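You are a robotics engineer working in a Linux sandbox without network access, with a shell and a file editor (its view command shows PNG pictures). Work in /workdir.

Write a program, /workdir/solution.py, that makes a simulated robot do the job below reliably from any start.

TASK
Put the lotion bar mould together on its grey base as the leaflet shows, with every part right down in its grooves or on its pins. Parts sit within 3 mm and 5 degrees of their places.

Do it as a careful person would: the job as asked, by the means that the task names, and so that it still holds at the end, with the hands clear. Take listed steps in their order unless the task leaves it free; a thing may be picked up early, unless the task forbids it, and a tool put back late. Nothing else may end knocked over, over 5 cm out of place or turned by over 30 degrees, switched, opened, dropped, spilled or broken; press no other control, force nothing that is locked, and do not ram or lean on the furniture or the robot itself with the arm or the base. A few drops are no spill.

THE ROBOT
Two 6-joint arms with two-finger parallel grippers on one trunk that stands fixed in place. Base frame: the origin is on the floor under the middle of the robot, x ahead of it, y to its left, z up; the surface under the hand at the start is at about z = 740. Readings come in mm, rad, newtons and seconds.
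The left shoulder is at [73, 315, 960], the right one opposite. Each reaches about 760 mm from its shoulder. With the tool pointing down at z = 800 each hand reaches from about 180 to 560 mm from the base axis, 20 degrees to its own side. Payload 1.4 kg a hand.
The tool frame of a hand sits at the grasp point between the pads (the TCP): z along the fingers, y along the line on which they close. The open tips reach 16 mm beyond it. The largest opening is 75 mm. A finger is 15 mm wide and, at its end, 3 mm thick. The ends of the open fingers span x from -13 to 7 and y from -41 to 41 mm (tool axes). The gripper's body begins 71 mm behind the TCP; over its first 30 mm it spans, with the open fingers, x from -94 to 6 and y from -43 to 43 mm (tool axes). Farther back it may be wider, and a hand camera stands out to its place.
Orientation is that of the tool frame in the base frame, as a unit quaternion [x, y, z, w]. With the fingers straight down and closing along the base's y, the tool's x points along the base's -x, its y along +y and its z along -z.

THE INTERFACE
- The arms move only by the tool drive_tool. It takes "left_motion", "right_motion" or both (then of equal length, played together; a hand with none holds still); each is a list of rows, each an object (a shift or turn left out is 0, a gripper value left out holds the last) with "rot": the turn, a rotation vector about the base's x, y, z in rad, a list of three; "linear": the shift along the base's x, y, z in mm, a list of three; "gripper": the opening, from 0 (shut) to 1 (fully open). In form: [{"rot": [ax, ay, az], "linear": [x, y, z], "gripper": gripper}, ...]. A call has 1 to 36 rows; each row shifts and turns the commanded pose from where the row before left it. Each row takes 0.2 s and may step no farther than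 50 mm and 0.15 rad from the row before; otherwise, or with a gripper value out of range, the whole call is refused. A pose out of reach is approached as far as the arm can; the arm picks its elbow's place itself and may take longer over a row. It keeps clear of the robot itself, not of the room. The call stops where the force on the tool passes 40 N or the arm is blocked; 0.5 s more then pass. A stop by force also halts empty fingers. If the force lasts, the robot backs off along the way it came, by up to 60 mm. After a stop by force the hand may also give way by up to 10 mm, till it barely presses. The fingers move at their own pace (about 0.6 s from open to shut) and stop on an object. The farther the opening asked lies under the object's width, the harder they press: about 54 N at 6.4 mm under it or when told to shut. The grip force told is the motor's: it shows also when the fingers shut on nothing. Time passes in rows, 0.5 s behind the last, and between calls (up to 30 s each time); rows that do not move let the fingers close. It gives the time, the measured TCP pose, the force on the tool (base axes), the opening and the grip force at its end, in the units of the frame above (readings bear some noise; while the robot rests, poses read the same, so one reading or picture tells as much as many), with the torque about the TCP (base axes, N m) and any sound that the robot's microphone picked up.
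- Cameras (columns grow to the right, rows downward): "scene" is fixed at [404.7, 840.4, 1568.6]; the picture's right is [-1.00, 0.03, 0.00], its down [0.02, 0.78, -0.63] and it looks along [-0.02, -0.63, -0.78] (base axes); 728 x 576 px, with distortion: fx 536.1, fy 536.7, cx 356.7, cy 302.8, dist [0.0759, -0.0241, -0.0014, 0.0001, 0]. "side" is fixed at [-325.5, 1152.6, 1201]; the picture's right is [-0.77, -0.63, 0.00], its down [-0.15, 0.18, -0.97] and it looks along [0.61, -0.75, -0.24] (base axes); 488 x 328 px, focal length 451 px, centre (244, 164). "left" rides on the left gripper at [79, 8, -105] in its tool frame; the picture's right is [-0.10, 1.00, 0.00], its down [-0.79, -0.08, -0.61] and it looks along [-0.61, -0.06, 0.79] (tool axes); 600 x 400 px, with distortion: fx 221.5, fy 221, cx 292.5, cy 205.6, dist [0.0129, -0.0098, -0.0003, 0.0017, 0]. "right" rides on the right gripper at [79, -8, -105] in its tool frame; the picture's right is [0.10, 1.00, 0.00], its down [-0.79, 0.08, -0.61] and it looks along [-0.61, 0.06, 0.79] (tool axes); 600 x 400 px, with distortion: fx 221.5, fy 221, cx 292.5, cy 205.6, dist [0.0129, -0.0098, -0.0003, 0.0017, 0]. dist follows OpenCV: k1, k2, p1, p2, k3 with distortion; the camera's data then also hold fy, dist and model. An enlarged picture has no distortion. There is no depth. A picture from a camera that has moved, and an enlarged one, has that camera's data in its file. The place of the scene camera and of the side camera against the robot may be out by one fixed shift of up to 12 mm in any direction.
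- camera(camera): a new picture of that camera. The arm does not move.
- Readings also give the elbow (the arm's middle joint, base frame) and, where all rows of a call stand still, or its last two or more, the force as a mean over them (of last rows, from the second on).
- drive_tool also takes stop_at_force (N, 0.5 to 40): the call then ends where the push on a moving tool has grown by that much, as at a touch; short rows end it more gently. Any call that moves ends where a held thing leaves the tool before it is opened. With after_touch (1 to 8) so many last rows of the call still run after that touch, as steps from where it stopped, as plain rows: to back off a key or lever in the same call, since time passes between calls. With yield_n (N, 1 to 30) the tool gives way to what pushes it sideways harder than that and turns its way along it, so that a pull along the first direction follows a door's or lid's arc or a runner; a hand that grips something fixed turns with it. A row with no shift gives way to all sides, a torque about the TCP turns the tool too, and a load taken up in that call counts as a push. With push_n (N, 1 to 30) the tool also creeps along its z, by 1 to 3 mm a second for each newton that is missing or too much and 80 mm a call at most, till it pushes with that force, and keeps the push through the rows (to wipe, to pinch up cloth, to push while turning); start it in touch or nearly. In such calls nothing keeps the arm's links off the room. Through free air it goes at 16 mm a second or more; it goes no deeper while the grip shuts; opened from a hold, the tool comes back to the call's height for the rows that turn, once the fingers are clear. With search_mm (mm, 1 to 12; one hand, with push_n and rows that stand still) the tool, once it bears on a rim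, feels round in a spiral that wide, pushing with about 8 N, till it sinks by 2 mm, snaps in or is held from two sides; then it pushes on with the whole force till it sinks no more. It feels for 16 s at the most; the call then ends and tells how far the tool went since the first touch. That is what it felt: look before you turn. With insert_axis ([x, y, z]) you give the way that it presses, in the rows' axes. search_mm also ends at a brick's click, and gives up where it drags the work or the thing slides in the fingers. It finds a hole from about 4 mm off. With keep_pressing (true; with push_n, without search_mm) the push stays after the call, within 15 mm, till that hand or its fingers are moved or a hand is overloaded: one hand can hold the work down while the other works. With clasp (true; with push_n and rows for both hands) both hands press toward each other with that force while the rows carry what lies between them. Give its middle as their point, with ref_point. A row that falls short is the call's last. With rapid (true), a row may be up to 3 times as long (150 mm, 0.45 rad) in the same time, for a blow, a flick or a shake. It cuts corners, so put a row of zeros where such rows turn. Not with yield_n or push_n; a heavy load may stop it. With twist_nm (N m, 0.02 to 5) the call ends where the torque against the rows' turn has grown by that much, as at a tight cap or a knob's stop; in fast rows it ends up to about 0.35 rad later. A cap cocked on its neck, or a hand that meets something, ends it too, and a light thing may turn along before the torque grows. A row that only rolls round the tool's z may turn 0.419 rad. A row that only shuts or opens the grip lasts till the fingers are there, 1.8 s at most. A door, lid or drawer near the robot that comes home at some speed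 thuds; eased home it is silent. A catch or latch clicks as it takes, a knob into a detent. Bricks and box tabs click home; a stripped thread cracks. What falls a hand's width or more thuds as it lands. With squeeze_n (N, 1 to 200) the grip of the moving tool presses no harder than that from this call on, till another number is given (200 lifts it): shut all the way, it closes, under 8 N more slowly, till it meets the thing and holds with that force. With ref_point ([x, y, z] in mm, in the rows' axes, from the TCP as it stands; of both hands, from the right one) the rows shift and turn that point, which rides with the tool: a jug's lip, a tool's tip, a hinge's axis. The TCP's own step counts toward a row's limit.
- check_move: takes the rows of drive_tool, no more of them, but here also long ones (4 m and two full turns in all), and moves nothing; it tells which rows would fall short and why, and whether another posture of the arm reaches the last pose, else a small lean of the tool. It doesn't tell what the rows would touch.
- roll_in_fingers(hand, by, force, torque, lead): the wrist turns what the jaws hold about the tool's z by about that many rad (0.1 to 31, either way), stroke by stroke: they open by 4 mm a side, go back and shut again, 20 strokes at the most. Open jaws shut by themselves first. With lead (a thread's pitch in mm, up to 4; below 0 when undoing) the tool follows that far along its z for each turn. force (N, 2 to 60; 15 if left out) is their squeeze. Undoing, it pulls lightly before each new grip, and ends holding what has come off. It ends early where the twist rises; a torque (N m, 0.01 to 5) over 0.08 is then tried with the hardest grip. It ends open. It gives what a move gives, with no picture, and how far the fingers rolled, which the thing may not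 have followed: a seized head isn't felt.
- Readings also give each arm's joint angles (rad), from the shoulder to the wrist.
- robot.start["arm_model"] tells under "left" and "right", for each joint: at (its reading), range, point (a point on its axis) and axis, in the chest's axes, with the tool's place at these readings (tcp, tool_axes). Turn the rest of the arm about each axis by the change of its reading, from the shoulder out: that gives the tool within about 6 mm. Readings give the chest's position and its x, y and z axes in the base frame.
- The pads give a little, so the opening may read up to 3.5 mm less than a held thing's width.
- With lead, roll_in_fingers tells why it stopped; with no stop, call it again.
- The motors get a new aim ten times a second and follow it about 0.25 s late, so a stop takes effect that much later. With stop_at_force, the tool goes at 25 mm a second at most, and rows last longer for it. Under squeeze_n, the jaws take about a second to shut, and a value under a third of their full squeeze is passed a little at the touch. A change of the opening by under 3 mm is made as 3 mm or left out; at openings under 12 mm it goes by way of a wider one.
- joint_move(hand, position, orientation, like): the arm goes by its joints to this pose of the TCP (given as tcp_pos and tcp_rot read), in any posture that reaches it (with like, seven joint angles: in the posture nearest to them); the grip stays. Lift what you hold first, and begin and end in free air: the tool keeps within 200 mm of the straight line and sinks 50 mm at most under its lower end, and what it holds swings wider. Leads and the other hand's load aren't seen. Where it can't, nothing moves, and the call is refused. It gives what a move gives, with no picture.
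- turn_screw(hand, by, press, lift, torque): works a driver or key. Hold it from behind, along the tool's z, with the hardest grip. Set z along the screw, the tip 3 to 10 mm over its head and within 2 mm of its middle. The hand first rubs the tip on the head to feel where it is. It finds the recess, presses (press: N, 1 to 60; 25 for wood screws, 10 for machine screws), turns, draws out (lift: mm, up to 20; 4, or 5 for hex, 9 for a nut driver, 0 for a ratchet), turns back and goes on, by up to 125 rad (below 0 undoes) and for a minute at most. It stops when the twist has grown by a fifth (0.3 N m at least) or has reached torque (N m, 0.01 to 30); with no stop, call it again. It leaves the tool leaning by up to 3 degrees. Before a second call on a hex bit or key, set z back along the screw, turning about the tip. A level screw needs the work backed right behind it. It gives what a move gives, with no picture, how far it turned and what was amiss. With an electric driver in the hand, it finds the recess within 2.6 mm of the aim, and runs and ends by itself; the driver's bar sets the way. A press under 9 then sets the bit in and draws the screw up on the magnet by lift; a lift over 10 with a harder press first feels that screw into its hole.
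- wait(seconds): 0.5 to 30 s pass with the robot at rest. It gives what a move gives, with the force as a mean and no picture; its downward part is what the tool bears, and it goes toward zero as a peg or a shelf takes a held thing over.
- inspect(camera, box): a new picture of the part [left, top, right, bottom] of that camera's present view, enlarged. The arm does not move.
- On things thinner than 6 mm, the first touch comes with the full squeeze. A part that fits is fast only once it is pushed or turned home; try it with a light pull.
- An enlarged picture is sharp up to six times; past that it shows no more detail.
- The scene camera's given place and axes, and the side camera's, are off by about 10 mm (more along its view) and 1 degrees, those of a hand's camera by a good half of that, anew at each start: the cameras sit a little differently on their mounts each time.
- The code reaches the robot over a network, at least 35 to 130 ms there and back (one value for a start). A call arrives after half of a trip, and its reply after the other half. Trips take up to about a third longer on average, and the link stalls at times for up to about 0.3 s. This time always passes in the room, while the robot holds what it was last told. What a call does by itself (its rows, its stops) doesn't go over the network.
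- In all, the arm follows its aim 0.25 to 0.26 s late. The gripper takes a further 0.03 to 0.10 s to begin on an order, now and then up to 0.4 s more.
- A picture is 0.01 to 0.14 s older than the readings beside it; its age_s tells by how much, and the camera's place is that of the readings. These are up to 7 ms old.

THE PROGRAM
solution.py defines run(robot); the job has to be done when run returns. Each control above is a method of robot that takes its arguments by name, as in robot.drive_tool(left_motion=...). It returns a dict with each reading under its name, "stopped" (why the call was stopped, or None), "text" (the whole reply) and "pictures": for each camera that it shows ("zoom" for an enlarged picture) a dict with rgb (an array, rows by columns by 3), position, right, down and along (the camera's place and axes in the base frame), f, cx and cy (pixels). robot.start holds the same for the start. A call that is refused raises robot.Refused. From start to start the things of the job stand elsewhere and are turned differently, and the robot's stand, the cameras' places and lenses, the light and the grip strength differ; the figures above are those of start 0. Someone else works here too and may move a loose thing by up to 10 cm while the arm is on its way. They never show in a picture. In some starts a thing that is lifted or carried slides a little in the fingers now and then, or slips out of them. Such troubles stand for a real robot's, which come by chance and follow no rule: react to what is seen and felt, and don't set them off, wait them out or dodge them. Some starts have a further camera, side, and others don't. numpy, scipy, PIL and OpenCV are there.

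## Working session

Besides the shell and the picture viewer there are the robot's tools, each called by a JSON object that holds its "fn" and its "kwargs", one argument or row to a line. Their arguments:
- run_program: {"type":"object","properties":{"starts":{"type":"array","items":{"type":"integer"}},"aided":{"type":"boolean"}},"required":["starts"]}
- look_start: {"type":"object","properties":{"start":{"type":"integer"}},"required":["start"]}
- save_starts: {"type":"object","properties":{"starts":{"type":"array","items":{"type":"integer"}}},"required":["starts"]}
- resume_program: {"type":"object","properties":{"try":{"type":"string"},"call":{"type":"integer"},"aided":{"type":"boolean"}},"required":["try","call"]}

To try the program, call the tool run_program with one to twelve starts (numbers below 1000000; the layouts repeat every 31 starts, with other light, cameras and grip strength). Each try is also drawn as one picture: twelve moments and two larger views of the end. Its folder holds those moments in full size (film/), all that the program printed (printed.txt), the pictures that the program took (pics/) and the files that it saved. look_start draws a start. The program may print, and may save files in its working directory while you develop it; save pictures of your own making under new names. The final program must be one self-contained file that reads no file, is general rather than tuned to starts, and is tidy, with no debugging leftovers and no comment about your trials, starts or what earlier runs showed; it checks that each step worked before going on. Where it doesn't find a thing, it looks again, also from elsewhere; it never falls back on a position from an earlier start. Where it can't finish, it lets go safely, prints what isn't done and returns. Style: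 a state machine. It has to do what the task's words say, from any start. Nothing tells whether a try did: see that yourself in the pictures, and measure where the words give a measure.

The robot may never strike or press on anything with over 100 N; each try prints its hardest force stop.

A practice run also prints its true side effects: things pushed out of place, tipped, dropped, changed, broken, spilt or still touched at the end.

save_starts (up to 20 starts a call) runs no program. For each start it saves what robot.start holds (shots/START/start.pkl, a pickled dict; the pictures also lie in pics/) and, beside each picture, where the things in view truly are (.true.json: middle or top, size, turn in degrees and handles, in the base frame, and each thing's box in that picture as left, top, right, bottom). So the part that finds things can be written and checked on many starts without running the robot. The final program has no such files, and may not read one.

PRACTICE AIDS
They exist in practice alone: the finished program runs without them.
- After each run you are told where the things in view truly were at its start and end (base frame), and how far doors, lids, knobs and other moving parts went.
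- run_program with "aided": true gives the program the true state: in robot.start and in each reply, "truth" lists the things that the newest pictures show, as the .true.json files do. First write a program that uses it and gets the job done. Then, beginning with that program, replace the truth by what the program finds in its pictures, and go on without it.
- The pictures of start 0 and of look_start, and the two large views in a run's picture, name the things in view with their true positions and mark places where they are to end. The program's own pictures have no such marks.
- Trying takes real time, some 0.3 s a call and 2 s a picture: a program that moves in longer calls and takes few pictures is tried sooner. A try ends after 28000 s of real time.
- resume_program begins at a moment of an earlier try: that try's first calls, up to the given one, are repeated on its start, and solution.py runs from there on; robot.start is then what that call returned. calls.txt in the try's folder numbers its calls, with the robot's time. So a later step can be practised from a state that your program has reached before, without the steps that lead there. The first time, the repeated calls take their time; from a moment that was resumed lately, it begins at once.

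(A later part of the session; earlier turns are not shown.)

```bash
cd /workdir && cat src/h_skills.py
```

```text
# ------------------------------------------------------------------ moving about and looking

CRUISE_HEIGHT = 100.0


def corners_of(body):
    return apply(body.pose(), body.shape.corners)


class Mover:
    """Takes the hands from place to place, over the kit and out of each other's way."""

    def __init__(self, scene):
        self.scene, self.arms = scene, scene.arms
        self.out = set()

    def floor(self):
        return self.scene.board.pose()[2, 3] + CRUISE_HEIGHT

    def travel(self, goals, opening=None, staying=()):
        """Bring each arm named to its goal, or straight over it; any other one retires."""
        for arm in self.out - set(goals) - set(staying):
            self.retire(arm)
        self.out |= set(goals)
        if goals:
            drive({arm: arm.rows_along(arm.high_path(goal, self.floor()), opening) for arm, goal in goals.items()})

    def retire(self, arm):
        aside = tool_at_tip(shift(270, 470 * arm.side, self.floor() + 90), 0)
        drive({arm: arm.rows_along(arm.high_path(aside, self.floor()))})
        self.out.discard(arm)

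    def servo(self, arm, target, tolerance, part):
        """Move and look at a part until the tool is at a target that is worked out anew after each look."""
        for _ in range(3):
            arm.glide(target())
            self.watch(arm, part)
            if gap_between(arm.pose(), target(), [(-20, 0, FINGERTIP), (20, 0, FINGERTIP)]) < tolerance:
                return

    def watch(self, arm, part, focus=None):
        self.scene.look(arm.camera, corners_of(part) if focus is None else focus)
        if part.refuted():
            part.lost = not isinstance(part.parent, Arm)
            raise Trouble(f"the {part.shape.name} is not where it was")

    def park(self):
        """Swing both arms out to the sides, where they hide nothing from the fixed camera."""
        goals = {arm: tool_at_tip(shift(110, 555 * arm.side, self.floor() + 110) @ turned(z=40 * arm.side), 0)
                 for arm in self.arms}
        self.travel({arm: goal for arm, goal in goals.items() if gap_between(arm.pose(), goal, np.zeros(3)) > 30})
        self.out.clear()

    def viewpoint(self, arm, spot, aside=0):
        """A pose from which a hand's camera sees a spot of the board beyond the fingertips, or None."""
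        spot = apply(self.scene.board.pose(), (*spot, 0))
        away = spot - arm.kinematics.points[0]
        heading = turned(z=np.arctan2(away[1], away[0]) / DEG + aside)
        for back, height, lean in ((50, 140, 10), (90, 140, 20), (130, 140, 28), (180, 150, 36)):
            tool = tool_at_tip(shift(*spot) @ heading @ shift(-back, 0, height), lean)
            if strain(arm, [tool]) < 20 and self.scene.clearance(apply(tool, gripper_points(arm.side, FULL_OPENING))) > 14:
                return tool
        return None

    def peer(self, spot, aside):
        """Look at a spot of the board from one side; tells whether a hand could get there."""
        y = apply(self.scene.board.pose(), (*spot, 0))[1]
        for arm in sorted(self.arms, key=lambda arm: -arm.side * y):
            tool = self.viewpoint(arm, spot, aside)
            if tool is not None:
                self.travel({arm: tool}, FULL_OPENING)
                self.scene.look(arm.camera, self.scene.area(spot, 120, 120))
                return True
        return False


# ------------------------------------------------------------------ taking and leaving a part

def drawn_back(tool, distance):
    return shift(*distance * retreat(tool)) @ tool


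def close_on(scene, arm, part, grasp, approach):
    """Shut the fingers; from then on the part lies flat against the pads, midway between them."""
    arm.grip(0)
    if not arm.feels(grasp.width):
        raise Trouble(f"the fingers did not close on the {part.shape.name}")
    part.rebase(arm)
    part.local = inverse(grasp.local) @ approach @ part.local
    part.loosen((0.5, 1.5, 0.5), (2, 1, 2), inverse(part.local) @ PAD)
    arm.held, arm.grasp = part, grasp
    flush = part.local @ grasp.local
    rows = adjoint(inverse(PAD)) @ arm.against(part)
    scene.belief.observe(rows[[1, 3, 5]], (apply(flush, PAD[:3, 3])[1], *turn_of(flush)[[0, 2]]),
                         (0.5, 0.6 * DEG, 0.6 * DEG))


def take(mover, pick):
    """Grasp the part and draw it straight up. On a thin part the fingertips first feel for the ground."""
    arm, part, grasp = pick.arm, pick.part, pick.grasp

    def above(height):
        return lambda: drawn_back(part.pose() @ pick.approach, height)

    mover.travel({arm: above(grasp.depth + 40)()}, pick.opening)
    part.loosen(0.7, 0.7)
    mover.watch(arm, part)
    mover.servo(arm, above(grasp.depth + 9), 2.6, part)
    mover.servo(arm, above(0), 2.0, part)
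    if grasp.depth < 10:
        arm.glide(above(-2.5)(), pace=1.5, free=False)
    close_on(mover.scene, arm, part, grasp, pick.approach)
    mover.watch(arm, part)
    arm.glide(shift(z=16) @ arm.pose(), pace=4, free=False)


def leave(mover, arm, drop):
    """Let the arm relax, open the fingers a little and draw them up. The part may sink by up to drop mm."""
    scene, part = mover.scene, arm.held
    arm.glide(arm.pose(), free=False)
    scene.jostle()
    scene.look(arm.camera, corners_of(part))
    part.rebase(scene.base)
    arm.held = None
    arm.grip(max(arm.grasp.width + 8, 13))
    part.local = shift(z=-drop / 2) @ part.local
    part.loosen((0.5, 0.5, 0.2 + drop / 2), (1, 0.1 + drop / 4, 1))
    scene.jostle()
    scene.look(arm.camera, corners_of(part))
    arm.glide(drawn_back(arm.pose(), arm.grasp.depth + 12))
    part.loosen((0.5, 0.5, 0.2), (1, 0.2, 1))
    mover.watch(arm, part)


def set_down(mover, arm, goal):
    """Lower the held part on to a rest, given in the base's frame."""
    part = arm.held

    def above(height):
        return lambda: shift(z=height) @ mover.scene.base.pose() @ goal @ inverse(part.local)

    mover.travel({arm: above(0)()})
    mover.scene.look(arm.camera, corners_of(part))
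    mover.servo(arm, above(8), 2.5, part)
    arm.glide(above(-2)(), pace=2.5, free=False)


def hand_over(mover, giver, offer, grasp):
    """Hold the part out in the air, and take it from there with the other hand."""
    scene, part, taker = mover.scene, giver.held, mover.scene.other(giver)

    def behind(distance):
        return lambda: part.pose() @ grasp.local @ shift(z=-distance)

    mover.travel({giver: offer})
    mover.watch(giver, part)
    mover.travel({taker: behind(Planner.RUN_UP)()}, grasp.width + 18, staying=[giver])
    scene.look(taker.camera, corners_of(part))
    for distance, tolerance in ((grasp.depth + 12, 3.0), (0, 2.5)):
        mover.servo(taker, behind(distance), tolerance, part)
    close_on(scene, taker, part, grasp, grasp.local)
    giver.held = None
    giver.grip(giver.grasp.width + 14)
    part.loosen(1.0, 1.5)
    giver.glide(giver.pose() @ shift(z=-giver.grasp.depth - 45), pace=6)
    mover.watch(taker, part)


# ------------------------------------------------------------------ fitting a part

def swirl(place, count):
    """Poses that ease a part up from a place where it hangs, and go once round it under a growing push."""
    angles = 2.4 * count + np.arange(9) * np.pi / 3
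    radii = min(2.5 + count, 6) * np.array([0.5, 1, 1, 1, 1, 1, 1, 0.7, 0])
    heights = (2, -1, -2, -2.5, -3, -3.5, -4, -4.5, -3 - 2 * min(count, 4))
    return [shift(*offset) @ place for offset in zip(radii * np.cos(angles), radii * np.sin(angles), heights)]


class Fitter:
    """Brings the held part to a goal in the base's frame, looking after every move."""

    def __init__(self, mover, arm, goal):
        self.mover, self.scene, self.arm, self.goal = mover, mover.scene, arm, goal
        self.part = arm.held

    def place(self):
        """Where the part is, in the frame of its goal."""
        return inverse(self.scene.base.pose() @ self.goal) @ self.part.pose()

    def tool_for(self, place):
        return self.scene.base.pose() @ self.goal @ place @ inverse(self.part.local)

    def jostle(self):
        self.scene.jostle()

    def focus(self):
        return corners_of(self.part)

    def move(self, *places, pace=2.5, free=False):
        self.arm.glide(*map(self.tool_for, places), pace=pace, free=free)
        if not free:
            self.jostle()
        self.mover.watch(self.arm, self.part, self.focus())

    def arrive(self):
        self.mover.travel({self.arm: self.tool_for(np.eye(4))})
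        self.mover.watch(self.arm, self.part)

    def hover(self, place, tolerance):
        """Come to rest at a pose in free air; place is a function that gives it."""
        for _ in range(4):
            self.move(place(), pace=6, free=True)
            if gap_between(self.place(), place(), self.part.shape.corners) < tolerance:
                return

    def height(self, end):
        """How high an end (-1 or 1) of the part's underside is over its goal."""
        return apply(self.place(), (end * self.part.shape.high[0], 0, 0))[2]

    def push_home(self, leeway):
        """Press the part down and swirl it where it hangs; tells whether it got down.

        Fingertips that reach below a bar stop short on the wall, and the bar drops the last bit.
        A part that still hangs after a swirl, by less than the leeway, is likewise left to its own weight.
        """
        floor, hung = max(0.0, 3.5 - tip_of(inverse(self.part.local))[2]), 0
        for count in range(9):
            before = self.place()[2, 3]
            self.move(*swirl(shift(z=before), hung) if hung else [shift(z=0.6 * floor - 3)], pace=3.5)
            if max(self.height(-1), self.height(1)) < max(floor + 1, leeway if count else 2.5):
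                return True
            height = self.place()[2, 3]
            hung = 0 if hung and height < before - 2 else hung + 1
            if hung > (2 if height < 12 else 4):
                break
        return False


class PostFitter(Fitter):
    """Dips one corner of a post into the socket, slides it to the socket's corner, and stands the post up."""

    DEPTH = BASE_TOP - SOCKET_FLOOR

    def tilted(self, aside, height, tilt=4.0):
        return (shift(aside - POST_HALF, aside - POST_HALF, self.DEPTH + height) @ turned(tilt, -tilt)
                @ shift(POST_HALF, POST_HALF))

    def fit(self):
        self.arrive()
        self.move(self.tilted(1.0, 14), pace=10, free=True)
        for _ in range(9):
            self.hover(lambda: self.tilted(1.0, 4), 1.8)
            self.move(self.tilted(1.0, -3), self.tilted(-2.5, -4), self.tilted(-1.5, -7, 1.0), pace=1.5)
            if self.place()[2, 3] < self.DEPTH - 2.5 and self.push_home(4.0):
                return
            self.move(shift(z=self.DEPTH + 5 - self.place()[2, 3]) @ self.place())
        raise Trouble("the post does not find its socket")


class SpanFitter(Fitter):
    """Enters the near end of a long part (-1, the camera's side) into its support, then the far end (1).

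    The supports lean outwards easily, so an end can also come down beside its groove and wedge them apart.
    """

    # The height of the supports' mouths; how far the near end first keeps back, and the far end up; the leeway.
    WAYS = {WALL: (WALL_HEIGHT, 1.5, 15, 4.5), TEAL: (WALL_HEIGHT, 0.8, 15, 9.0), PINK: (WALL_HEIGHT, 0.8, 15, 9.0),
            BAR: (PIN_TOP - POST_TOP, 0.0, 9, 4.5)}

    def __init__(self, mover, arm, goal):
        super().__init__(mover, arm, goal)
        self.entry, self.back_off, self.rise, self.leeway = self.WAYS[self.part.shape]
        self.grooved = self.part.shape is not BAR

    def support(self, end):
        shape, spot = WALL if self.part.shape in (TEAL, PINK) else POST, apply(self.goal, (end * SOCKET_AT, 0, 0))
        return min((body for body in self.scene.mould() if body.shape is shape),
                   key=lambda body: np.linalg.norm(body.seat[:3, 3] - spot))

    def mouth(self, end):
        """The middle of a support where the part enters it, as the support now leans."""
        support = self.support(end)
        return apply(inverse(self.goal) @ support.local @ inverse(support.seat) @ self.goal, (end * SOCKET_AT, 0, self.entry))

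    def bites(self, end, least):
        """Whether an end reaches at least so many mm into its groove."""
        level = np.clip(self.entry - self.height(end), 0, self.entry)
        tip = apply(self.place(), (end * self.part.shape.high[0], 0, level))
        return not self.grooved or WALL_HALF - end * (self.mouth(end)[0] - tip[0]) > least

    def jostle(self):
        super().jostle()
        support = self.support(-1)
        if self.grooved:
            support.loosen((0.2, 0.2, 0.05), (1.5, 1.5, 0.5) if support.shape is POST else (1, 0, 0.2))

    def focus(self):
        corners = self.part.shape.corners
        return np.r_[apply(self.part.pose(), corners[corners[:, 0] < 0]),
                     apply(self.scene.base.pose() @ self.goal, [self.mouth(-1), self.mouth(1)])]

    def entering(self, end, along, near, far):
        """The part with its ends so high over their mouths, and shifted along from the mouth of one end."""
        start, span = self.mouth(-1), self.mouth(1) - self.mouth(-1)
        x = self.mouth(end)[0] - (end + 1) * SOCKET_AT + along
        return (shift(x, start[1], self.entry + near) @ turned(z=np.arctan2(span[1], span[0]) / DEG)
                @ turned(y=(near - far) / (2 * SOCKET_AT) / DEG) @ shift(SOCKET_AT))

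    def enter(self, end, goal, tries):
        """Push to a goal that has one end of the part inside its support; tells whether that end went down."""
        for count in range(tries):
            hanging = shift(z=self.height(end) - apply(goal, (end * self.part.shape.high[0], 0, 0))[2]) @ goal
            self.move(*swirl(hanging, count) if count else [], goal, pace=3.5 if count else 2.5)
            if self.height(end) < self.entry - 2.5:
                return True
        return False

    def line_up(self):
        """Bring the far end over its mouth; tells whether the near end has kept to its groove."""
        wiggle, lag = [np.eye(4)], np.zeros(2)
        for _ in range(4):
            goal = self.entering(1, -0.4 * self.grooved, -7, 5)
            nudged = goal @ shift(lag[0] - SOCKET_AT) @ turned(z=lag[1] / (2 * SOCKET_AT) / DEG) @ shift(SOCKET_AT)
            self.move(*(offset @ nudged for offset in wiggle))
            error = (apply(goal, (SOCKET_AT, 0, 0)) - apply(self.place(), (SOCKET_AT, 0, 0)))[:2]
            if not self.bites(-1, 1.5):
                wiggle, lag = [shift(-1.5, 3), shift(-1.5, -3), np.eye(4)], np.zeros(2)
            elif abs(error).max() > 1.15:
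                wiggle, lag = [np.eye(4)], lag + 0.5 * np.clip(error, -1.5, 1.5)
            else:
                break
        return self.bites(-1, 1.5)

    def fit(self):
        self.arrive()
        for _ in range(4):
            self.hover(lambda: self.entering(-1, self.back_off, 4, 4 + self.rise), 2.2)
            if (self.enter(-1, self.entering(-1, self.back_off, -6, self.rise - 6), 2) and self.line_up()
                    and self.enter(1, self.entering(1, -0.4 * self.grooved, -8 - 1.5 * self.grooved, -6), 3)
                    and self.push_home(self.leeway) and self.bites(-1, 1.15) and self.bites(1, 1.15)):
                return
            self.move(shift(z=self.entry + 5 - min(self.height(-1), self.height(1))) @ self.place())
        raise Trouble(f"the {self.part.shape.name} does not go in")


# ------------------------------------------------------------------ sliding the base

def slide_base(mover, contacts, way_in, goal):
    """Set both shut hands against the base and slide it along the board's x to a goal.

    contacts holds each tool's pose in the base's frame; way_in is the last shift towards it.
    """
    scene, arms, base = mover.scene, mover.arms, mover.scene.base
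    sense = np.sign(goal[0, 3] - base.local[0, 3])

    def move(place, rows):
        drive({arm: arm.rows_along([arm.solve(blend(arm.pose(), place @ contacts[arm], share)) for share in eased(rows)])
               for arm in arms})

    def look():
        for arm in arms:
            scene.look(arm.camera)

    def hands():
        return sum(tip_of(arm.pose()) for arm in arms) / 2

    mover.travel({arm: base.pose() @ shift(*-way_in) @ contacts[arm] for arm in arms}, 0)
    look()
    for height, rows in ((12, 8), (0, 4)):
        move(base.pose() @ shift(*-way_in + (0, 0, height)), rows)
        look()
    unloaded = [arm.shortfall.copy() for arm in arms]
    move(base.pose(), 5)
    look()
    for arm in arms:
        touching = tip_of(inverse(base.pose()) @ arm.pose()) - tip_of(contacts[arm])
        contacts[arm] = shift(5 * sense, touching[1], touching[2]) @ contacts[arm]
    for _ in range(10):
        left = (goal[0, 3] - base.local[0, 3]) * sense
        if left < 8:
            break
        before = hands()
        move(scene.board.pose() @ blend(base.local, goal, min(1.0, 30 / left)), 7)
        base.local = scene.on_board(shift(*(hands() - before)[:2]) @ base.pose())
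        base.loosen((4, 3, 0.5), (0.3, 0.8, 1.5))
        with contextlib.suppress(Trouble):
            look()
    for arm, shortfall in zip(arms, unloaded):
        arm.shortfall, contacts[arm] = shortfall, inverse(base.pose()) @ arm.pose()
    move(base.pose() @ shift(*-way_in - (3 * sense, 0, 0)), 5)
    flat = shift(*base.local[:2, 3]) @ turned(z=heading_of(base.local))
    base.put(scene.board, flat, (3, 3, 0.1), (0.05, 0.05, 1.2))
    look()


def draw_base(mover, goal):
    """Hook a fingertip into each near socket and draw the base towards the robot."""
    contacts = {arm: tool_at_tip(shift(-SOCKET_AT, arm.side * SOCKET_AT, BASE_TOP - 9) @ turned(z=-90 * arm.side), 25)
                for arm in mover.arms}
    slide_base(mover, contacts, np.array([0, 0, -16.0]), goal)


def return_base(mover):
    """Push the base back to its place by its near side."""
    contacts = {arm: shift(-BASE_HALF - 3, arm.side * 85, 14) @ turned(y=-25) @ tool_at_tip(turned(z=-90 * arm.side), 18)
                for arm in mover.arms}
    slide_base(mover, contacts, np.array([12.0, 0, 0]), np.eye(4))
```

```bash
cd /workdir && cat src/i_machine.py src/b_kin.py
```

```text
# ------------------------------------------------------------------ the job

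class Assembly:
    """The state machine. Each state is a method that returns the name of the next one."""

    SETBACKS_PER_PART = 14
    WAY_OUT = {"give_up": "let_go", "let_go": "finish", "finish": "report"}

    def __init__(self, robot):
        belief = Belief()
        self.robot = robot
        self.arms = [Arm(belief, robot, name) for name in ("left", "right")]
        self.overseer = Camera(belief, robot, "scene")
        self.scene = Scene(belief, self.arms)
        self.mover = Mover(self.scene)
        self.finder, self.errand, self.move = None, None, None
        self.setbacks = self.most_seated = self.pushes = self.vain_searches = 0
        self.kit_found = self.hands_know_kit = False
        self.state, self.failed_state = "calibrate", None

    def step(self):
        try:
            self.state = getattr(self, self.state)()
        except (Trouble, self.robot.Refused, np.linalg.LinAlgError) as trouble:
            print(f"Trouble in state {self.state}: {trouble}")
            self.setbacks, self.failed_state = self.setbacks + 1, self.state
            if self.state in self.WAY_OUT:
                self.state = self.WAY_OUT[self.state]
            else:
                self.state = "give_up" if self.state == "recover" and self.exhausted() else "recover"

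    def exhausted(self):
        return self.setbacks > self.SETBACKS_PER_PART

    # -------------------------------------------------------------- how the job stands

    def seated(self, shape=None):
        return [part for part in self.scene.parts if shape in (None, part.shape) and part.seat is not None]

    def lost(self):
        return [part for part in self.scene.parts if part.lost]

    def holder(self):
        return next((arm for arm in self.arms if arm.held), None)

    def open_seats(self):
        """The shape and the free seats of the first step that is not complete."""
        for shape, seats in STEPS:
            free = [seat for seat in seats
                    if not any(np.allclose(seat[:3, 3], part.seat[:3, 3], atol=1) for part in self.seated(shape))]
            if free:
                return shape, free
        return None, []

    def take_stock(self):
        """Count those parts as seated, and only those, that are seen right down in a seat."""
        base = self.scene.base
        for part in self.scene.parts:
            if part.lost or part.parent in self.arms:
                part.seat = None
            elif part.seat is None:
                for seat, relabel in itertools.product(dict(STEPS)[part.shape], part.shape.symmetries):
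                    place, corners = inverse(base.pose() @ seat) @ part.pose() @ relabel, part.shape.corners
                    if (abs(apply(place, corners) - corners) < (5, 5, 2.8)).all():
                        part.rebase(base, relabel)
                        part.seat = seat
        if len(self.seated()) > self.most_seated:
            self.most_seated, self.setbacks = len(self.seated()), 0
        if self.errand and self.errand.part.seat is not None:
            self.errand = None

    def workplace(self):
        """Where on the board both hands reach all of the base."""
        return shift(-np.clip(self.scene.board.pose()[0, 3] - 390, 0, 125))

    def wind_up(self):
        """The state that comes after the last part."""
        return "push_back" if self.scene.base.local[0, 3] < -20 and self.pushes < 3 else "finish"

    # -------------------------------------------------------------- finding things

    def calibrate(self):
        for arm in self.arms:
            self.scene.calibrate(arm)
        return "find_kit"

    def find_kit(self):
        """Look for the base with the fixed camera, and failing that with the hands' cameras."""
        scene = self.scene
        self.mover.park()
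        for camera in [self.overseer] + [arm.camera for arm in self.arms if not arm.held]:
            if camera.parent:
                self.mover.travel({camera.parent: self.mover.viewpoint(camera.parent, (0, 0))})
            scene.photograph(camera)
            for moved in [scene.base, scene.board] if self.kit_found else [scene.board]:
                before = scene.belief.save()
                moved.loosen((100, 100, 0), (0, 0, 20))
                if scene.locate_base(140 if self.kit_found else 280, 32):
                    self.kit_found = True
                    return "survey"
                scene.belief.restore(before)
        raise Trouble("the kit is not in sight")

    def survey(self):
        """Check on all parts with the fixed camera. Its pictures also serve in the search for missing ones."""
        scene = self.scene
        self.mover.park()
        self.finder = Finder(scene)
        for spot in SURVEY_SPOTS:
            scene.look(self.overseer, scene.area(spot, 170, 130))
            self.finder.keep_view()
            for part in scene.bodies()[2:]:
                if part.parent not in self.arms and part.in_view() and abs(scene.on_board(part.pose())[1, 3] - spot[1]) < 130:
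                    least = 0.75 if part.shape is WALL and part.seat is None else 0.25
                    part.lost = part.match < least and not scene.locked_in(part)
        scene.in_doubt = False
        for part in self.lost() if not self.hands_know_kit else []:
            upright = [attitude for attitude in attitudes_of(part.shape) if stands(part.shape, attitude)]
            guess = self.finder.best_guess(part, part.local[:2, 3], 330, upright)
            if guess.match > 0.55:
                self.finder.adopt(part, guess)
        return "choose" if self.hands_know_kit else "meet"

    def meet(self):
        """Show the base to both hand cameras, which tells the errors of the arms."""
        scene = self.scene
        self.mover.travel({arm: self.mover.viewpoint(arm, (0, 80 * arm.side)) for arm in self.arms})
        for arm in self.arms:
            scene.photograph(arm.camera)
            if not scene.locate_base(80, 8):
                raise Trouble(f"the {arm.name} hand's camera does not see the base")
        self.hands_know_kit = True
        return "choose"

    def search(self):
        """Look for a lost part from nearby, starting where it was last known. A find must hold from two sides."""
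        part = self.lost()[-1 - self.vain_searches % len(self.lost())]
        last = self.scene.on_board(part.pose())
        spots = sorted(grid((-90, 90), range(-480, 521, 200)), key=lambda spot: np.linalg.norm(spot - last[:2, 3]))
        for spot in [last[:2, 3]] + spots:
            aim = spot
            for count, aside in enumerate((-40, 40, 0)):
                if self.mover.peer(aim, aside):
                    self.finder.keep_view()
                guess = self.finder.best_guess(part, spot, 170, attitudes_of(part.shape))
                if count and guess.parallax > 25 and guess.match > (0.45 if same_place(part.shape, guess.place, last) else 0.6):
                    self.finder.adopt(part, guess)
                    return "choose"
                if guess.match > 0.5:
                    aim = apply(guess.place, part.shape.middle)[:2]
                elif count:
                    break
        self.setbacks, self.vain_searches = self.setbacks + 4, self.vain_searches + 1
        raise Trouble(f"a {part.shape.name} is missing")

    # -------------------------------------------------------------- part after part

    def choose(self):
        """Decide what comes next. Of a step's seats the hardest is served first, while there is a choice of parts."""
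        self.take_stock()
        shape, seats = self.open_seats()
        if self.exhausted():
            return "give_up"
        if self.holder():
            return "route"
        if self.scene.in_doubt:
            return "survey"
        if self.lost():
            return "search"
        if shape is None:
            return self.wind_up()
        if not self.seated() and self.scene.base.local[0, 3] > self.workplace()[0, 3] + 20:
            return "draw"
        parts, prefer = [part for part in self.scene.parts if part.shape is shape and part.seat is None], max
        if self.errand and self.errand.part in parts:
            parts, prefer = [self.errand.part], min
            if stands(shape, parts[0].pose()):
                seats = [self.errand.seat]
        for thorough in (False, True):
            picks = [Planner(self.scene, seat, thorough).pick(parts) for seat in seats]
            picks = [pick for pick in picks if pick.cost < np.inf]
            if picks:
                self.errand = prefer(picks, key=lambda pick: pick.cost)
                return "pick"
        raise Trouble(f"no hand can bring a {shape.name} to its place")

    def draw(self):
        before = self.scene.base.local[0, 3]
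        draw_base(self.mover, self.workplace())
        if self.scene.base.local[0, 3] > before - 10:
            raise Trouble("the base does not come along")
        return "choose"

    def pick(self):
        self.setbacks += 1
        take(self.mover, self.errand)
        return "route"

    def route(self):
        """Decide where the held part goes, from how it has come to lie in the fingers."""
        arm = self.holder()
        hold = arm, arm.held, inverse(arm.held.local), arm.grasp.width
        self.move = Move(np.inf)
        for thorough in (False, True):
            planner = Planner(self.scene, self.errand.seat, thorough)
            if self.move.cost == np.inf and not arm.held.refuted():
                self.move = planner.onward(*hold)
        if self.move.cost == np.inf:
            self.move = planner.anywhere(*hold)
        if self.move.cost == np.inf:
            raise Trouble(f"there is no place for the {arm.held.shape.name}")
        return self.move.state

    def fit(self):
        arm = self.holder()
        arm.held.rebase(arm, self.move.relabel)
        fitter = PostFitter if arm.held.shape is POST else SpanFitter
        fitter(self.mover, arm, self.move.goal).fit()
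        return "release"

    def set_down(self):
        set_down(self.mover, self.holder(), self.move.goal)
        return "release"

    def hand_over(self):
        hand_over(self.mover, self.holder(), self.move.goal, self.move.grasp)
        return "route"

    def release(self):
        arm = self.holder()
        part, fitted = arm.held, self.move.state == "fit"
        height = (inverse(self.scene.base.pose() @ self.move.goal) @ part.pose())[2, 3]
        leave(self.mover, arm, np.clip(height, 0, 9) if fitted else 1.5)
        self.take_stock()
        return "examine" if fitted and part.seat is None else "choose"

    def examine(self):
        """A part that was fitted but does not seem right down is looked at from two other sides."""
        part = self.errand.part
        for aside in (-40, 40):
            part.loosen((0.5, 0.5, 1.5), (0.5, 0.8, 0.5))
            self.mover.peer(self.scene.on_board(part.pose())[:2, 3], aside)
        part.lost = part.refuted()
        return "choose"

    def push_back(self):
        self.pushes += 1
        return_base(self.mover)
        return "survey"

    # -------------------------------------------------------------- troubles, and the end

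    def recover(self):
        """Feel whether a part is still held, free both hands, and look the whole kit over again."""
        scene = self.scene
        for arm in self.arms:
            if arm.held:
                arm.grip(0)
                if not arm.feels(arm.grasp.width):
                    arm.held.rebase(scene.board)
                    arm.held.lost, arm.held = True, None
            elif arm.opening == 0 and arm.width > 1.5:
                arm.grip(min(arm.width + 10, FULL_OPENING))
            if tip_of(arm.pose())[2] < self.mover.floor() - 30:
                arm.glide(drawn_back(arm.pose(), 25), free=False)
        scene.jostle()
        if self.exhausted():
            return "give_up"
        return "find_kit" if self.failed_state in ("calibrate", "find_kit", "survey", "meet") else "survey"

    def give_up(self):
        """Bring whatever is still held to a rest."""
        arm = self.holder()
        if arm:
            move = Planner(self.scene, None, True).anywhere(arm, arm.held, inverse(arm.held.local), arm.grasp.width)
            if move.cost < np.inf:
                set_down(self.mover, arm, move.goal)
        return "let_go"

    def let_go(self):
        arm = self.holder()
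        if arm:
            arm.held = None
            arm.grip(arm.grasp.width + 10)
            arm.glide(drawn_back(arm.pose(), arm.grasp.depth + 12))
        return self.wind_up()

    def finish(self):
        self.mover.park()
        return "report"

    def report(self):
        for shape, seats in STEPS:
            if len(self.seated(shape)) < len(seats):
                print(f"Not done: {len(seats) - len(self.seated(shape))} of {len(seats)} {shape.name}s are not in place.")
        if len(self.seated()) == len(self.scene.parts):
            print("The mould is put together.")
        return None


def run(robot):
    assembly = Assembly(robot)
    while assembly.state:
        assembly.step()


# ------------------------------------------------------------------ arm kinematics

class Kinematics:
    """One arm: a yaw joint, three parallel pitch joints, and a wrist of two crossing axes."""

    JOINTS = [0, 1, 3, 4, 5, 6]

    def __init__(self, model, chest):
        self.home = np.array(model["at"])[self.JOINTS]
        self.limits = np.array(model["range"])[self.JOINTS]
        self.points = apply(chest, model["point"])[self.JOINTS]
        axes = (np.array(model["axis"]) @ chest[:3, :3].T)[self.JOINTS]
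        self.axes = axes / np.linalg.norm(axes, axis=1)[:, None]
        self.tool = chest @ pose(model["tcp"], turn_of(np.array(model["tool_axes"]).T))
        self.wrist = self.points[4] + self.axes[4] * ((self.points[5] - self.points[4]) @ self.axes[4])
        self.upper, self.fore = self.points[2] - self.points[1], self.points[3] - self.points[2]
        self.straight = self.home[2] - angle_about(self.axes[2], self.upper, self.fore)

    def _joint(self, index, change):
        motion = pose(turn=self.axes[index] * change)
        motion[:3, 3] = self.points[index] - motion[:3, :3] @ self.points[index]
        return motion

    def forward(self, joints):
        """The tool's pose, and its twist for a unit turn of each joint."""
        motion, screws = np.eye(4), np.zeros((6, 6))
        for index, change in enumerate(joints - self.home):
            axis = motion[:3, :3] @ self.axes[index]
            screws[:, index] = np.r_[skew(apply(motion, self.points[index])) @ axis, axis]
            motion = motion @ self._joint(index, change)
        return motion @ self.tool, screws

    def skeleton(self, joints):
        """The middles of the joints, from the foot to the wrist."""
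        motions = itertools.accumulate(map(self._joint, range(5), joints - self.home), np.matmul, initial=np.eye(4))
        return np.array([apply(motion, point) for motion, point in zip(motions, self.points)])

    def solve(self, tool):
        """Joint angles for a pose of the tool, elbow up; None if the arm is too short."""
        motion = tool @ inverse(self.tool)
        foot, pitch_axis = self.points[0], self.axes[1]
        yaw = angle_about(self.axes[0], self.wrist - foot, apply(motion, self.wrist) - foot)
        motion = self._joint(0, -yaw) @ motion
        pointing = motion[:3, :3] @ self.axes[5]
        pitch = angle_about(pitch_axis, self.axes[5], pointing)
        pitched = pose(turn=pitch_axis * pitch)[:3, :3]
        rest = pitched.T @ motion[:3, :3]
        swing = angle_about(self.axes[4], self.axes[5], rest @ self.axes[5])
        roll = angle_about(self.axes[5], rest.T @ self.axes[4], self.axes[4])
        span = apply(motion, self.wrist) + pitched @ (self.points[3] - self.wrist) - self.points[1]
        upper, fore = np.linalg.norm(self.upper), np.linalg.norm(self.fore)
        cosine = (span @ span - upper ** 2 - fore ** 2) / (2 * upper * fore)
        if abs(cosine) >= 1:
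            return None
        elbow = self.straight + np.arccos(cosine) - self.home[2]
        bent = self.upper + pose(turn=pitch_axis * elbow)[:3, :3] @ self.fore
        shoulder = angle_about(pitch_axis, bent, span)
        return self.home + (yaw, shoulder, elbow, pitch - shoulder - elbow, swing, roll)

    def margin(self, joints):
        """Degrees left to the nearest joint limit, a straight elbow counting as one."""
        if joints is None:
            return -np.inf
        to_limits = np.minimum(joints - self.limits[:, 0], self.limits[:, 1] - joints)
        return min(to_limits.min(), (joints[2] - self.straight - 15 * DEG) / 2) / DEG
```

```bash
cd /workdir && cat src/c_vision.py; cat dev/harness.py; cat dev/stub.py; cat dev/hook_drops.py; cat /tmp/t2.py; cat dev/again.py
```

```text
# ------------------------------------------------------------------ the gripper, in the tool's axes

FULL_OPENING, FINGERTIP, FINGER_FRONT, PAD_HALF = 75.0, 16.0, 6.1, 7.5
# Sections through a finger: z, x of its slanted back, inner and outer face beyond half the opening.
FINGER = np.array([(15.5, -2.6, -0.4, 2.9), (8, -12.2, 0, 4.2), (0, -20.6, 0.4, 5.5), (-10.7, -29.6, 0.9, 7.3),
                   (-32, -47.6, 2, 16.1), (-50, -63, 2.9, 23.5), (-60, -94, 3, 25)])
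PAD = shift(z=8)


def finger_sections(width, side):
    return np.array([[(x, side * (width / 2 + y), z) for x in (back, FINGER_FRONT) for y in (inner, outer)]
                     for z, back, inner, outer in FINGER])


def finger_outline(width):
    """The edges at which a hand's own camera sees its open fingers against the background."""
    edges = []
    for side in (-1, 1):
        sections = finger_sections(width, side)[:5]
        edges += [(a[k], b[k]) for a, b in zip(sections, sections[1:]) for k in (0, 3)]
        edges.append([(FINGER_FRONT, side * (width / 2 + y), FINGERTIP) for y in (0, 2.4)])
    return Shape("fingers", edges, [])


def gripper_pieces(width):
    """Convex pieces, as corner points, that together cover the gripper."""
    half = max(52.0, width / 2 + 27)
    pieces = [np.array(list(itertools.product((-94, 8), (-half, half), (-54, -100))), float)]
    for side in (-1, 1):
        sections = finger_sections(width, side)
        pieces += [np.r_[a, b] for a, b in zip(sections, sections[1:])]
    return pieces


# ------------------------------------------------------------------ pictures

def to_pixels(points, focal, centre):
    return points[:, :2] / np.maximum(points[:, 2:], 1.0) * focal + centre


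class View:
    """An undistorted picture. Points are given in the camera's axes; to_camera leads there from
    the frame of reference, which is the camera's own unless several views are used together."""

    def __init__(self, picture):
        self.image = cv2.GaussianBlur(np.asarray(picture["rgb"], np.float32), (0, 0), 0.8)
        self.focal = picture["f"]
        self.centre = np.array([picture["cx"], picture["cy"]]) - 0.5
        self.size = np.array(self.image.shape[1::-1])
        self.to_camera = np.eye(4)
        self.covered = np.zeros(self.image.shape[:2], np.uint8)

    def project(self, points):
        return to_pixels(points, self.focal, self.centre)

    def cover(self, pieces):
        for piece in pieces:
            corners = np.clip(np.round(self.project(piece)), -3e4, 3e4).astype(np.int32)
            cv2.fillConvexPoly(self.covered, cv2.convexHull(corners), 1)
        reach = 2 * int(1.5 + self.focal / 150) + 1
        self.covered = cv2.dilate(self.covered, np.ones((reach, reach), np.uint8))

    def shows(self, points):
        pixels = self.project(points)
        inside = (points[:, 2] > 15) & (pixels > 4).all(1) & (pixels < self.size - 5).all(1)
        columns, rows = pixels[inside].round().astype(int).T
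        inside[inside] = self.covered[rows, columns] == 0
        return inside

    def colours(self, pixels):
        pixels = pixels.astype(np.float32)
        return cv2.remap(self.image, pixels[..., 0], pixels[..., 1], cv2.INTER_LINEAR,
                         borderMode=cv2.BORDER_REPLICATE)

    def contrast_across(self, pixels, normals, radius):
        """The colour gradient along each normal, at whole pixels from -radius to radius."""
        line = pixels[:, None] + np.arange(-radius - 1, radius + 2)[None, :, None] * normals[:, None]
        aside = 1.5 * normals[:, None, ::-1] * (1, -1)
        colours = sum(self.colours(line + k * aside) for k in (-1, 0, 1))
        return np.linalg.norm(colours[:, 2:] - colours[:, :-2], axis=2) / 6


def nearest_peaks(contrast):
    """Offset from the middle and height of the peak in each row that is both near and clear."""
    radius = contrast.shape[1] // 2
    offsets = np.arange(1 - radius, radius)
    left, middle, right = contrast[:, :-2], contrast[:, 1:-1], contrast[:, 2:]
    merit = ((middle > left) & (middle >= right)) * np.minimum(middle, 10) * np.exp(-1.5 * (offsets / radius) ** 2)
    best = np.arange(len(contrast)), merit.argmax(1)
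    a, b, c = left[best], middle[best], right[best]
    fraction = np.clip(0.5 * (a - c) / np.minimum(a - 2 * b + c, -1e-6), -0.5, 0.5)
    return offsets[best[1]] + fraction, np.where(merit[best] > 0, b, 0)


def crosses(origin, ends, boxes):
    """Whether the line from the origin to each end runs through one of the boxes."""
    rays = ends - origin
    scale = 1 / np.where(abs(rays) < 1e-9, 1e-9, rays)[:, None]
    first, second = (boxes[:, 0] + 0.06 - origin) * scale, (boxes[:, 1] - 0.06 - origin) * scale
    enter, leave = np.minimum(first, second).max(2), np.maximum(first, second).min(2)
    return ((leave > np.maximum(enter, 0)) & (enter < 1)).any(1)


class Samples:
    """Points on those edges of the first few shapes that a view should show; all shapes may hide them."""

    SPACING = 6.0

    def __init__(self, view, shapes, places, count):
        self.view = view
        seen = view.to_camera @ np.array(places)
        outlines = [shape.edges_from(inverse(place)[:3, 3]) for shape, place in zip(shapes[:count], seen)]
        owner = np.repeat(np.arange(count), list(map(len, outlines)))
        edges, ends = np.concatenate(outlines), np.concatenate(list(map(apply, seen, outlines)))
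        length = np.linalg.norm(view.project(ends[:, 0]) - view.project(ends[:, 1]), axis=1)
        counts = np.where(length > 2.5, np.clip(np.ceil(length / self.SPACING), 1, 150), 0).astype(int)
        edge = np.repeat(np.arange(len(edges)), counts)
        share = ((np.arange(len(edge)) - (np.cumsum(counts) - counts)[edge] + 0.5) / counts[edge])[:, None]
        points = ends[edge, 0] * (1 - share) + ends[edge, 1] * share
        keep = np.flatnonzero(view.shows(points))
        for shape, place in zip(shapes, seen):
            to_shape = inverse(place)
            eye, local = to_shape[:3, 3], apply(to_shape, points[keep])
            behind = crosses(eye, local, np.array([[shape.low, shape.high]]))
            behind[behind] = crosses(eye, local[behind], shape.boxes)
            keep = keep[~behind]
        edge, share = edge[keep], share[keep]
        self.owner = owner[edge]
        self.points = edges[edge, 0] * (1 - share) + edges[edge, 1] * share
        self.tangents = edges[edge, 1] - edges[edge, 0]
        self.place(places)
        self.weights = np.where(self._crowded(), 0.1, 1.0)

    def place(self, places):
        """Project the points anew; rows say how far each moves for a twist in the frame of reference."""
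        places = (self.view.to_camera @ np.array(places))[self.owner]
        points = np.einsum("nij,nj->ni", places[:, :3, :3], self.points) + places[:, :3, 3]
        tangents = np.einsum("nij,nj->ni", places[:, :3, :3], self.tangents)
        self.pixels = self.view.project(points)
        along = self.view.project(points + 1e-4 * tangents) - self.pixels
        self.normals = along[:, ::-1] * (-1, 1) / (np.linalg.norm(along, axis=1)[:, None] + 1e-15)
        depth = np.maximum(points[:, 2:], 1.0)
        pull = np.c_[self.normals, -(self.normals * points[:, :2] / depth).sum(1)] * self.view.focal / depth
        self.rows = np.c_[pull, np.cross(points, pull)] @ adjoint(self.view.to_camera)

    def _crowded(self):
        """Points whose edge runs so close beside another that the picture merges the two."""
        a, b = cKDTree(self.pixels).query_pairs(5.0, output_type="ndarray").T
        apart = abs(((self.pixels[a] - self.pixels[b]) * self.normals[a]).sum(1))
        close = (abs((self.normals[a] * self.normals[b]).sum(1)) > 0.9) & (apart > 0.5) & (apart < 3.5)
        return np.isin(np.arange(len(self.pixels)), np.r_[a[close], b[close]])

    def contrast(self, radius, chosen=slice(None)):
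        pixels = self.pixels[chosen]
        if not len(pixels):
            return np.zeros((0, 2 * radius + 1), np.float32)
        return self.view.contrast_across(pixels, self.normals[chosen], radius)


def crosswise(normals):
    """Which edges run across the way that most of them run in the picture."""
    main = np.linalg.eigh(normals.T @ normals)[1][:, 1]
    return abs(normals @ main) < 0.6


def best_offset(contrast, rows, weights, rng):
    """The draw z from a unit normal prior for which the shifts rows @ z land best on contrast."""
    radius = contrast.shape[1] // 2
    edginess = contrast / (contrast + 5)
    edginess = (edginess - edginess.mean(1, keepdims=True)) * weights[:, None] * min(1.0, 150 / weights.sum())
    starts = np.arange(len(rows)) * contrast.shape[1]
    mean, root = np.zeros(6), np.eye(6)
    for blur in (radius / 10, radius / 14, radius / 20, radius / 40, 0, 0):
        table = cv2.GaussianBlur(edginess, (0, 1), max(0.7, blur)).ravel()
        draws = mean + rng.standard_normal((300 + 40 * radius, 6)) @ root.T
        draws[0] = mean
        cells = np.clip((draws @ rows.T).astype(np.float32) + radius + 0.5, 0, 2 * radius).astype(np.int32)
        merit = table[cells + starts].sum(1) - 0.25 * (draws ** 2).sum(1)
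        elite = draws[np.argsort(-merit)[:24]]
        mean, root = elite[:3].mean(0), np.linalg.cholesky(np.cov(elite.T) + 1e-6 * np.eye(6))
    return mean
"""dev only: runs prog with logging, checkpoints and overlays. config in /workdir/dev/cfg.json"""
from dbg import *
import json, sys, io, traceback, os
import prog
from prog import DEG
SHAPES={n:getattr(prog,n) for n in 'BASE POST WALL TEAL PINK BAR BOARD'.split()}
class Proxy:
    def __init__(s,r,n): s.r=r; s.Refused=r.Refused; s.start=r.start; s.n=n; s.last=r.start; s.truth=r.start.get('truth'); s.spent={}; s.pics=[]
    def __getattr__(s,name):
        f=getattr(s.r,name)
        def g(**k):
            t=time.time(); t0=s.last.get('t',0); r=f(**k); s.n+=1; s.spent[name]=s.spent.get(name,0)+time.time()-t
            if 'left_tcp_pos' in r: s.last=r
            if r.get('truth'): s.truth=r['truth']
            if name=='inspect': s.pics=(s.pics+[r['pictures']['zoom']])[-2:]
            if r.get('stopped'): log('STOPPED',r['stopped'])
            return r
        return g
class P(pickle.Pickler):
    def persistent_id(s,o):
        if isinstance(o,Proxy): return 'robot'
        if isinstance(o,(prog.View,prog.Fit,prog.Finder)): return 'none'
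        for n,v in SHAPES.items():
            if o is v: return n
class U(pickle.Unpickler):
    def persistent_load(s,i): return RB if i=='robot' else None if i=='none' else SHAPES[i]
def load(path): return U(open(path,'rb')).load()
RB=None; LOG=None; CFG={}; BEFORE=[None]
def log(*a):
    if LOG: print('[%d]'%RB.n,*a,file=LOG,flush=True)
def vec(T): return '(%s | %s)'%(' '.join('%.1f'%v for v in T[:3,3]),' '.join('%.1f'%v for v in prog.turn_of(T)/DEG))
def wrap(cls,name,after):
    f=getattr(cls,name)
    def g(*a,**k):
        try: r=f(*a,**k)
        except prog.Trouble as e: after(e,*a,**k); raise
        after(r,*a,**k); return r
    setattr(cls,name,g)
def save_look(S,tag=''):
    ims=overlay(S.latest,1.0); W=np.concatenate([i[:576,:728] if S.camera.parent is None else i[:390,:590] for i in ims],1)
    Image.fromarray(W).save('look/%04d.jpg'%RB.n,quality=88)
    if CFG.get('raw') or S.camera.parent is None:
        pics=[dict(p,rgb=cv2.imencode('.png',np.ascontiguousarray(p['rgb']))[1]) for p in RB.pics[-len(S.views):]]
        if not os.path.exists('look/%04d.pkl'%RB.n): P(open('look/%04d.pkl'%RB.n,'wb')).dump(dict(pics=pics,scene=S,arm=S.camera.parent,before=BEFORE[0],reply={k:v for k,v in RB.last.items() if k not in('pictures','text')}))
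def on_look(r,S,cam,*a,**k):
    arm=cam.parent
    log('  look',cam.name[0],'FAIL' if isinstance(r,Exception) else '',grades(S),*(['tip',prog.tip_of(prog.inverse(S.base.pose())@arm.pose()).round(1),'w%.1f'%arm.width] if arm else []),*([vec(S.base.local),RB.last[arm.name+'_ft_force']] if arm and arm.opening==0 and not arm.held else [])); save_look(S)
def on_find(r,F,part,spot,*a,**k):
    log('  guess',part.shape.name,'near',np.round(spot),'score %.1f match %.2f par %.0f'%(r.score,r.match,r.parallax),vec(r.place),'mid',prog.apply(r.place,part.shape.middle).round(0))
    S=F.scene; b=S.belief.save(); part.put(S.board,r.place,.3,.3); fit=prog.Fit(S.belief,S.board,F.views,[part],S.bodies()); c=prog.apply(r.place,[part.shape.middle]); ims=[]
    for s,im in zip(fit.samples,overlay(fit,1.0)):
        if len(s.pixels)>5: v=s.view; ims.append(cv2.getRectSubPix(im,(400,300),tuple(np.clip(v.project(prog.apply(v.to_camera,c))[0],(200,150),v.size-(200,150)))))
    S.belief.restore(b)
    if ims: Image.fromarray(np.concatenate(ims[-4:],1)).save('look/%04d_guess%d.jpg'%(RB.n,S.parts.index(part)),quality=88)
def on_locate(r,S,*a,**k): log('  locate',S.camera.name,r,grades(S) if S.latest else ''); S.latest and save_look(S)
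def bite(F,end):
    tip=prog.apply(F.place(),(end*F.part.shape.high[0],0,np.clip(F.entry-F.height(end),0,F.entry))); return 7.9-end*(F.mouth(end)[0]-tip[0])
def on_move(r,F,*places,**k): log('  move to',vec(places[-1]),'got',vec(F.place()),'hand',vec(prog.inverse(F.part.local)@prog.turned(y=180)),'m%.2f/%d'%(F.part.match,F.part.shown),'Fz',RB.last[F.arm.name+'_ft_force'][2],*(['bite %.1f %.1f'%(bite(F,-1),bite(F,1))] if getattr(F,'grooved',0) else []))
def run(robot):
    global RB,LOG
    cfg=json.load(open('/workdir/dev/cfg.json')); os.makedirs('look',exist_ok=True); os.makedirs('ck',exist_ok=True); LOG=open('log.txt','w')
    CFG.update(cfg); wrap(prog.Scene,'photograph',lambda r,S,*a,**k:BEFORE.__setitem__(0,S.belief.save())); wrap(prog.Scene,'look',on_look); wrap(prog.Finder,'best_guess',on_find); wrap(prog.Fitter,'move',on_move); wrap(prog.Scene,'locate_base',on_locate); prog.print=lambda *a:(log('PRINT',*a),print(*a))
    if robot.start.get('t',0)>0:
        RB=Proxy(robot,int(os.path.basename(cfg['resume']).split('_')[0])); A=load(cfg['resume'])
        if cfg.get('state'): A.state=cfg['state']
    else: RB=Proxy(robot,0); A=prog.Assembly(RB)
    t0=time.time(); k=0
    if cfg.get('hook'): exec(open(cfg['hook']).read(),{'A':A,'RB':RB,'log':log,'vec':vec,'H':sys.modules[__name__],**vars(prog)})
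    try:
        while A.state:
            P(open('ck/%04d_%s.pkl'%(RB.n,A.state),'wb')).dump(A)
            done=sum(p.seat is not None for p in A.scene.parts)
            if A.state==cfg.get('stop') and done>=cfg.get('stop_at',0) and k: break
            x=''
            if A.state=='pick':
                T=A.errand; x='%s %s at %s seat %s cost %.0f approach %s open %.0f depth %.0f'%(T.arm.name,T.part.shape.name,vec(A.scene.on_board(T.part.pose())),vec(T.seat),T.cost,vec(T.approach@prog.turned(y=180)),T.opening,T.grasp.depth)
            if A.state in('set_down','hand_over'): x='%s cost %.0f'%(vec(A.move.goal),A.move.cost)
            log('STATE',A.state,'t=%.0f real=%.0f'%(RB.last['t'],time.time()-t0),x); A.step(); k+=1
    except Exception as e:
        log(traceback.format_exc()); print('EXC',repr(e))
    log('seated',' '.join(p.shape.name[0]+'%.1f'%(prog.inverse(p.seat)@p.local)[2,3] for p in A.scene.parts if p.seat is not None))
    print('calls',RB.n,'state',A.state,'seated',sum(p.seat is not None for p in A.scene.parts),'real %.0f'%(time.time()-t0),{k:round(v) for k,v in RB.spent.items()})
import sys; sys.path.insert(0,'/workdir/dev')
import harness
def run(robot): harness.run(robot)
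# practice only: lets parts fall on purpose and records pictures of them for the finder
import random, os, pickle
rng=random.Random(int(abs(RB.start['left_tcp_pos'][0]*1000))); S=A.scene; os.makedirs('drops',exist_ok=True)
def advance(until):
    while A.state and not until(): log('STATE',A.state); A.step()
def dump(tag,part):
    pics=[dict(p,rgb=cv2.imencode('.png',np.ascontiguousarray(p['rgb']))[1]) for p in RB.pics[-len(S.views):]]
    H.P(open('drops/%04d_%s.pkl'%(RB.n,tag),'wb')).dump(dict(pics=pics,scene=S,part=part,truth=RB.truth))
def drop(pick):
    take(A.mover,pick); arm,part=pick.arm,pick.part
    goal=S.base.pose()@pick.seat@inverse(part.local)
    mv=Planner(S,pick.seat,False).seating(arm,part,inverse(part.local),1)
    if mv.cost<np.inf: goal=S.base.pose()@mv.goal@inverse(part.local@mv.relabel)
    path=arm.high_path(goal,A.mover.floor()); n=rng.randint(4,len(path)-1); rows=arm.rows_along(path[:n+1]); rows[-2]={**rows[-2],'gripper':(pick.grasp.width+6)/75}; arm.opening=pick.grasp.width+6
    drive({arm:rows}); part.rebase(S.board); part.lost=True; arm.held=None
    log('DROP',part.shape.name,n,len(path),vec(part.local)); k=S.parts.index(part)
    A.mover.park(); spot=apply(part.local,part.shape.middle)[:2]
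    S.look(A.overseer,apply(S.board.pose()@shift(*spot),list(itertools.product((-170,170),(-130,130),(0,50))))); dump('%02d_scene'%k,part)
    for aside in (-40,40):
        for a in sorted(A.arms,key=lambda a:-a.side*apply(S.board.pose(),(*spot,0))[1]):
            tool=A.mover.viewpoint(a,spot,aside)
            if tool is not None:
                A.mover.travel({a:tool},FULL_OPENING); S.look(a.camera,apply(S.board.pose()@shift(*spot),list(itertools.product((-120,120),(-120,120),(0,50))))); dump('%02d_%s'%(k,a.name),part); break
first=H.CFG.get('assemble',0)
advance(lambda:A.state=='pick' and len(A.seated())>=first)
todo=[p for p in S.parts if p.seat is None]; rng.shuffle(todo)
for part in todo[:H.CFG.get('drops',8)]:
    try:
        seats=list(dict(STEPS)[part.shape]); rng.shuffle(seats)
        for seat in seats:
            pick=Planner(S,seat,False).direct(part,part.pose())
            if pick.cost<np.inf: drop(pick); break
    except Trouble as e:
        log('TROUBLE',e)
        for arm in A.arms:
            if arm.held: arm.held.rebase(S.board); arm.held.lost=True; arm.held=None
            arm.grip(40)
A.state=None
import sys; sys.path.insert(0,'/workdir/dev')
from replay import *
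class R: Refused=KeyError
harness.RB=R
for run in sorted(glob.glob('/workdir/runs/'+sys.argv[1])):
    last={}
    for f in sorted(glob.glob(run+'/ck/*_choose.pkl')):
        S=harness.load(f).scene
        for k,p in enumerate(S.parts):
            if p.parent is S.board and not p.lost:
                z=apply(p.local,p.shape.corners)[:,2].min()-(8.4 if p.shape is BAR else 0)
                if abs(z)>1.5 and abs(z-last.get(k,0))>1: print(run[-11:],f.split('/')[-1][:4],p.shape.name,k,'low %.1f'%z,harness.vec(p.local),'m%.2f/%d'%(p.match,p.shown)); last[k]=z
"""again.py RUN n_end [code]: replay the states leading to look n_end on the recorded pictures"""
from replay import *
class End(BaseException): pass
def again(run,n_end,back=0,quiet=False,save=None):
    run=sorted(glob.glob('/workdir/runs/'+run))[0]
    cks=[(int(os.path.basename(f)[:4]),os.path.getmtime(f),f) for f in glob.glob(run+'/ck/*.pkl')]
    cks=sorted(c for c in cks if c[0]<n_end); n0,_,f=cks[-1-back]
    looks=[]
    for l in open(run+'/log.txt'):
        m=re.match(r'\[(\d+)\] +look (\w)',l)
        if m and n0<int(m.group(1))<=n_end:
            w=re.search(r' w(-?[\d.]+)',l); looks.append((int(m.group(1)),m.group(2),float(w.group(1)) if w else 0,l))
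    class R: Refused=KeyError; n=0; last={}
    harness.RB=R; A=harness.load(f); S=A.scene; pos=[0]; moved=set()
    def upd(arm):
        for n,c,w,_ in looks[pos[0]:]:
            if c==arm.name[0]: feed(arm,pic(run,n),w); return
    def drive(rows,free=True):
        for arm in rows: upd(arm)
    prog.drive=drive
    for arm in S.arms:
        def grip(o,arm=arm): arm.opening=o; upd(arm)
        arm.grip=grip
    out=[]
    def photograph(camera,focus=None):
        if pos[0]>=len(looks): raise End
        n,c,w,l=looks[pos[0]]
        if c!=camera.name[0]: print('diverged'); raise End
        it=iter([pic(run,n-1),pic(run,n)] if focus is not None else [pic(run,n)])
        def picture(region=None):
            p=next(it)
            if camera.parent: camera.parent.reading=camera_pose(p)@inverse(camera.mount)
            return View(p)
        camera.picture=picture; Scene.photograph(S,camera,focus); pos[0]+=1
    def look(camera,focus=None):
        t=time.time()
        try: Scene.look(S,camera,focus); r=''
        except Trouble as e: r='FAIL'; raise
        finally:
            if sys.exc_info()[0] is not End:
                n,c,w,l=looks[pos[0]-1]; out.append((n,r,harness.grades(S)))
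                if not quiet or n==n_end: print('was',l.split(' tip ')[0].rstrip()[:170].replace('   ',' ')); print('now [%d] look %s %s'%(n,c,r),harness.grades(S)[:150],'%.1fs'%(time.time()-t))
                if save and n==n_end: save(S)
    S.photograph=photograph; S.look=look
    try:
        while A.state and pos[0]<len(looks): A.step()
    except End: pass
    return A,out
if __name__=='__main__':
    exec(sys.argv[3] if len(sys.argv)>3 else '')
    for n in sys.argv[2].split(','): again(sys.argv[1],int(n),quiet='-v' not in sys.argv)
```

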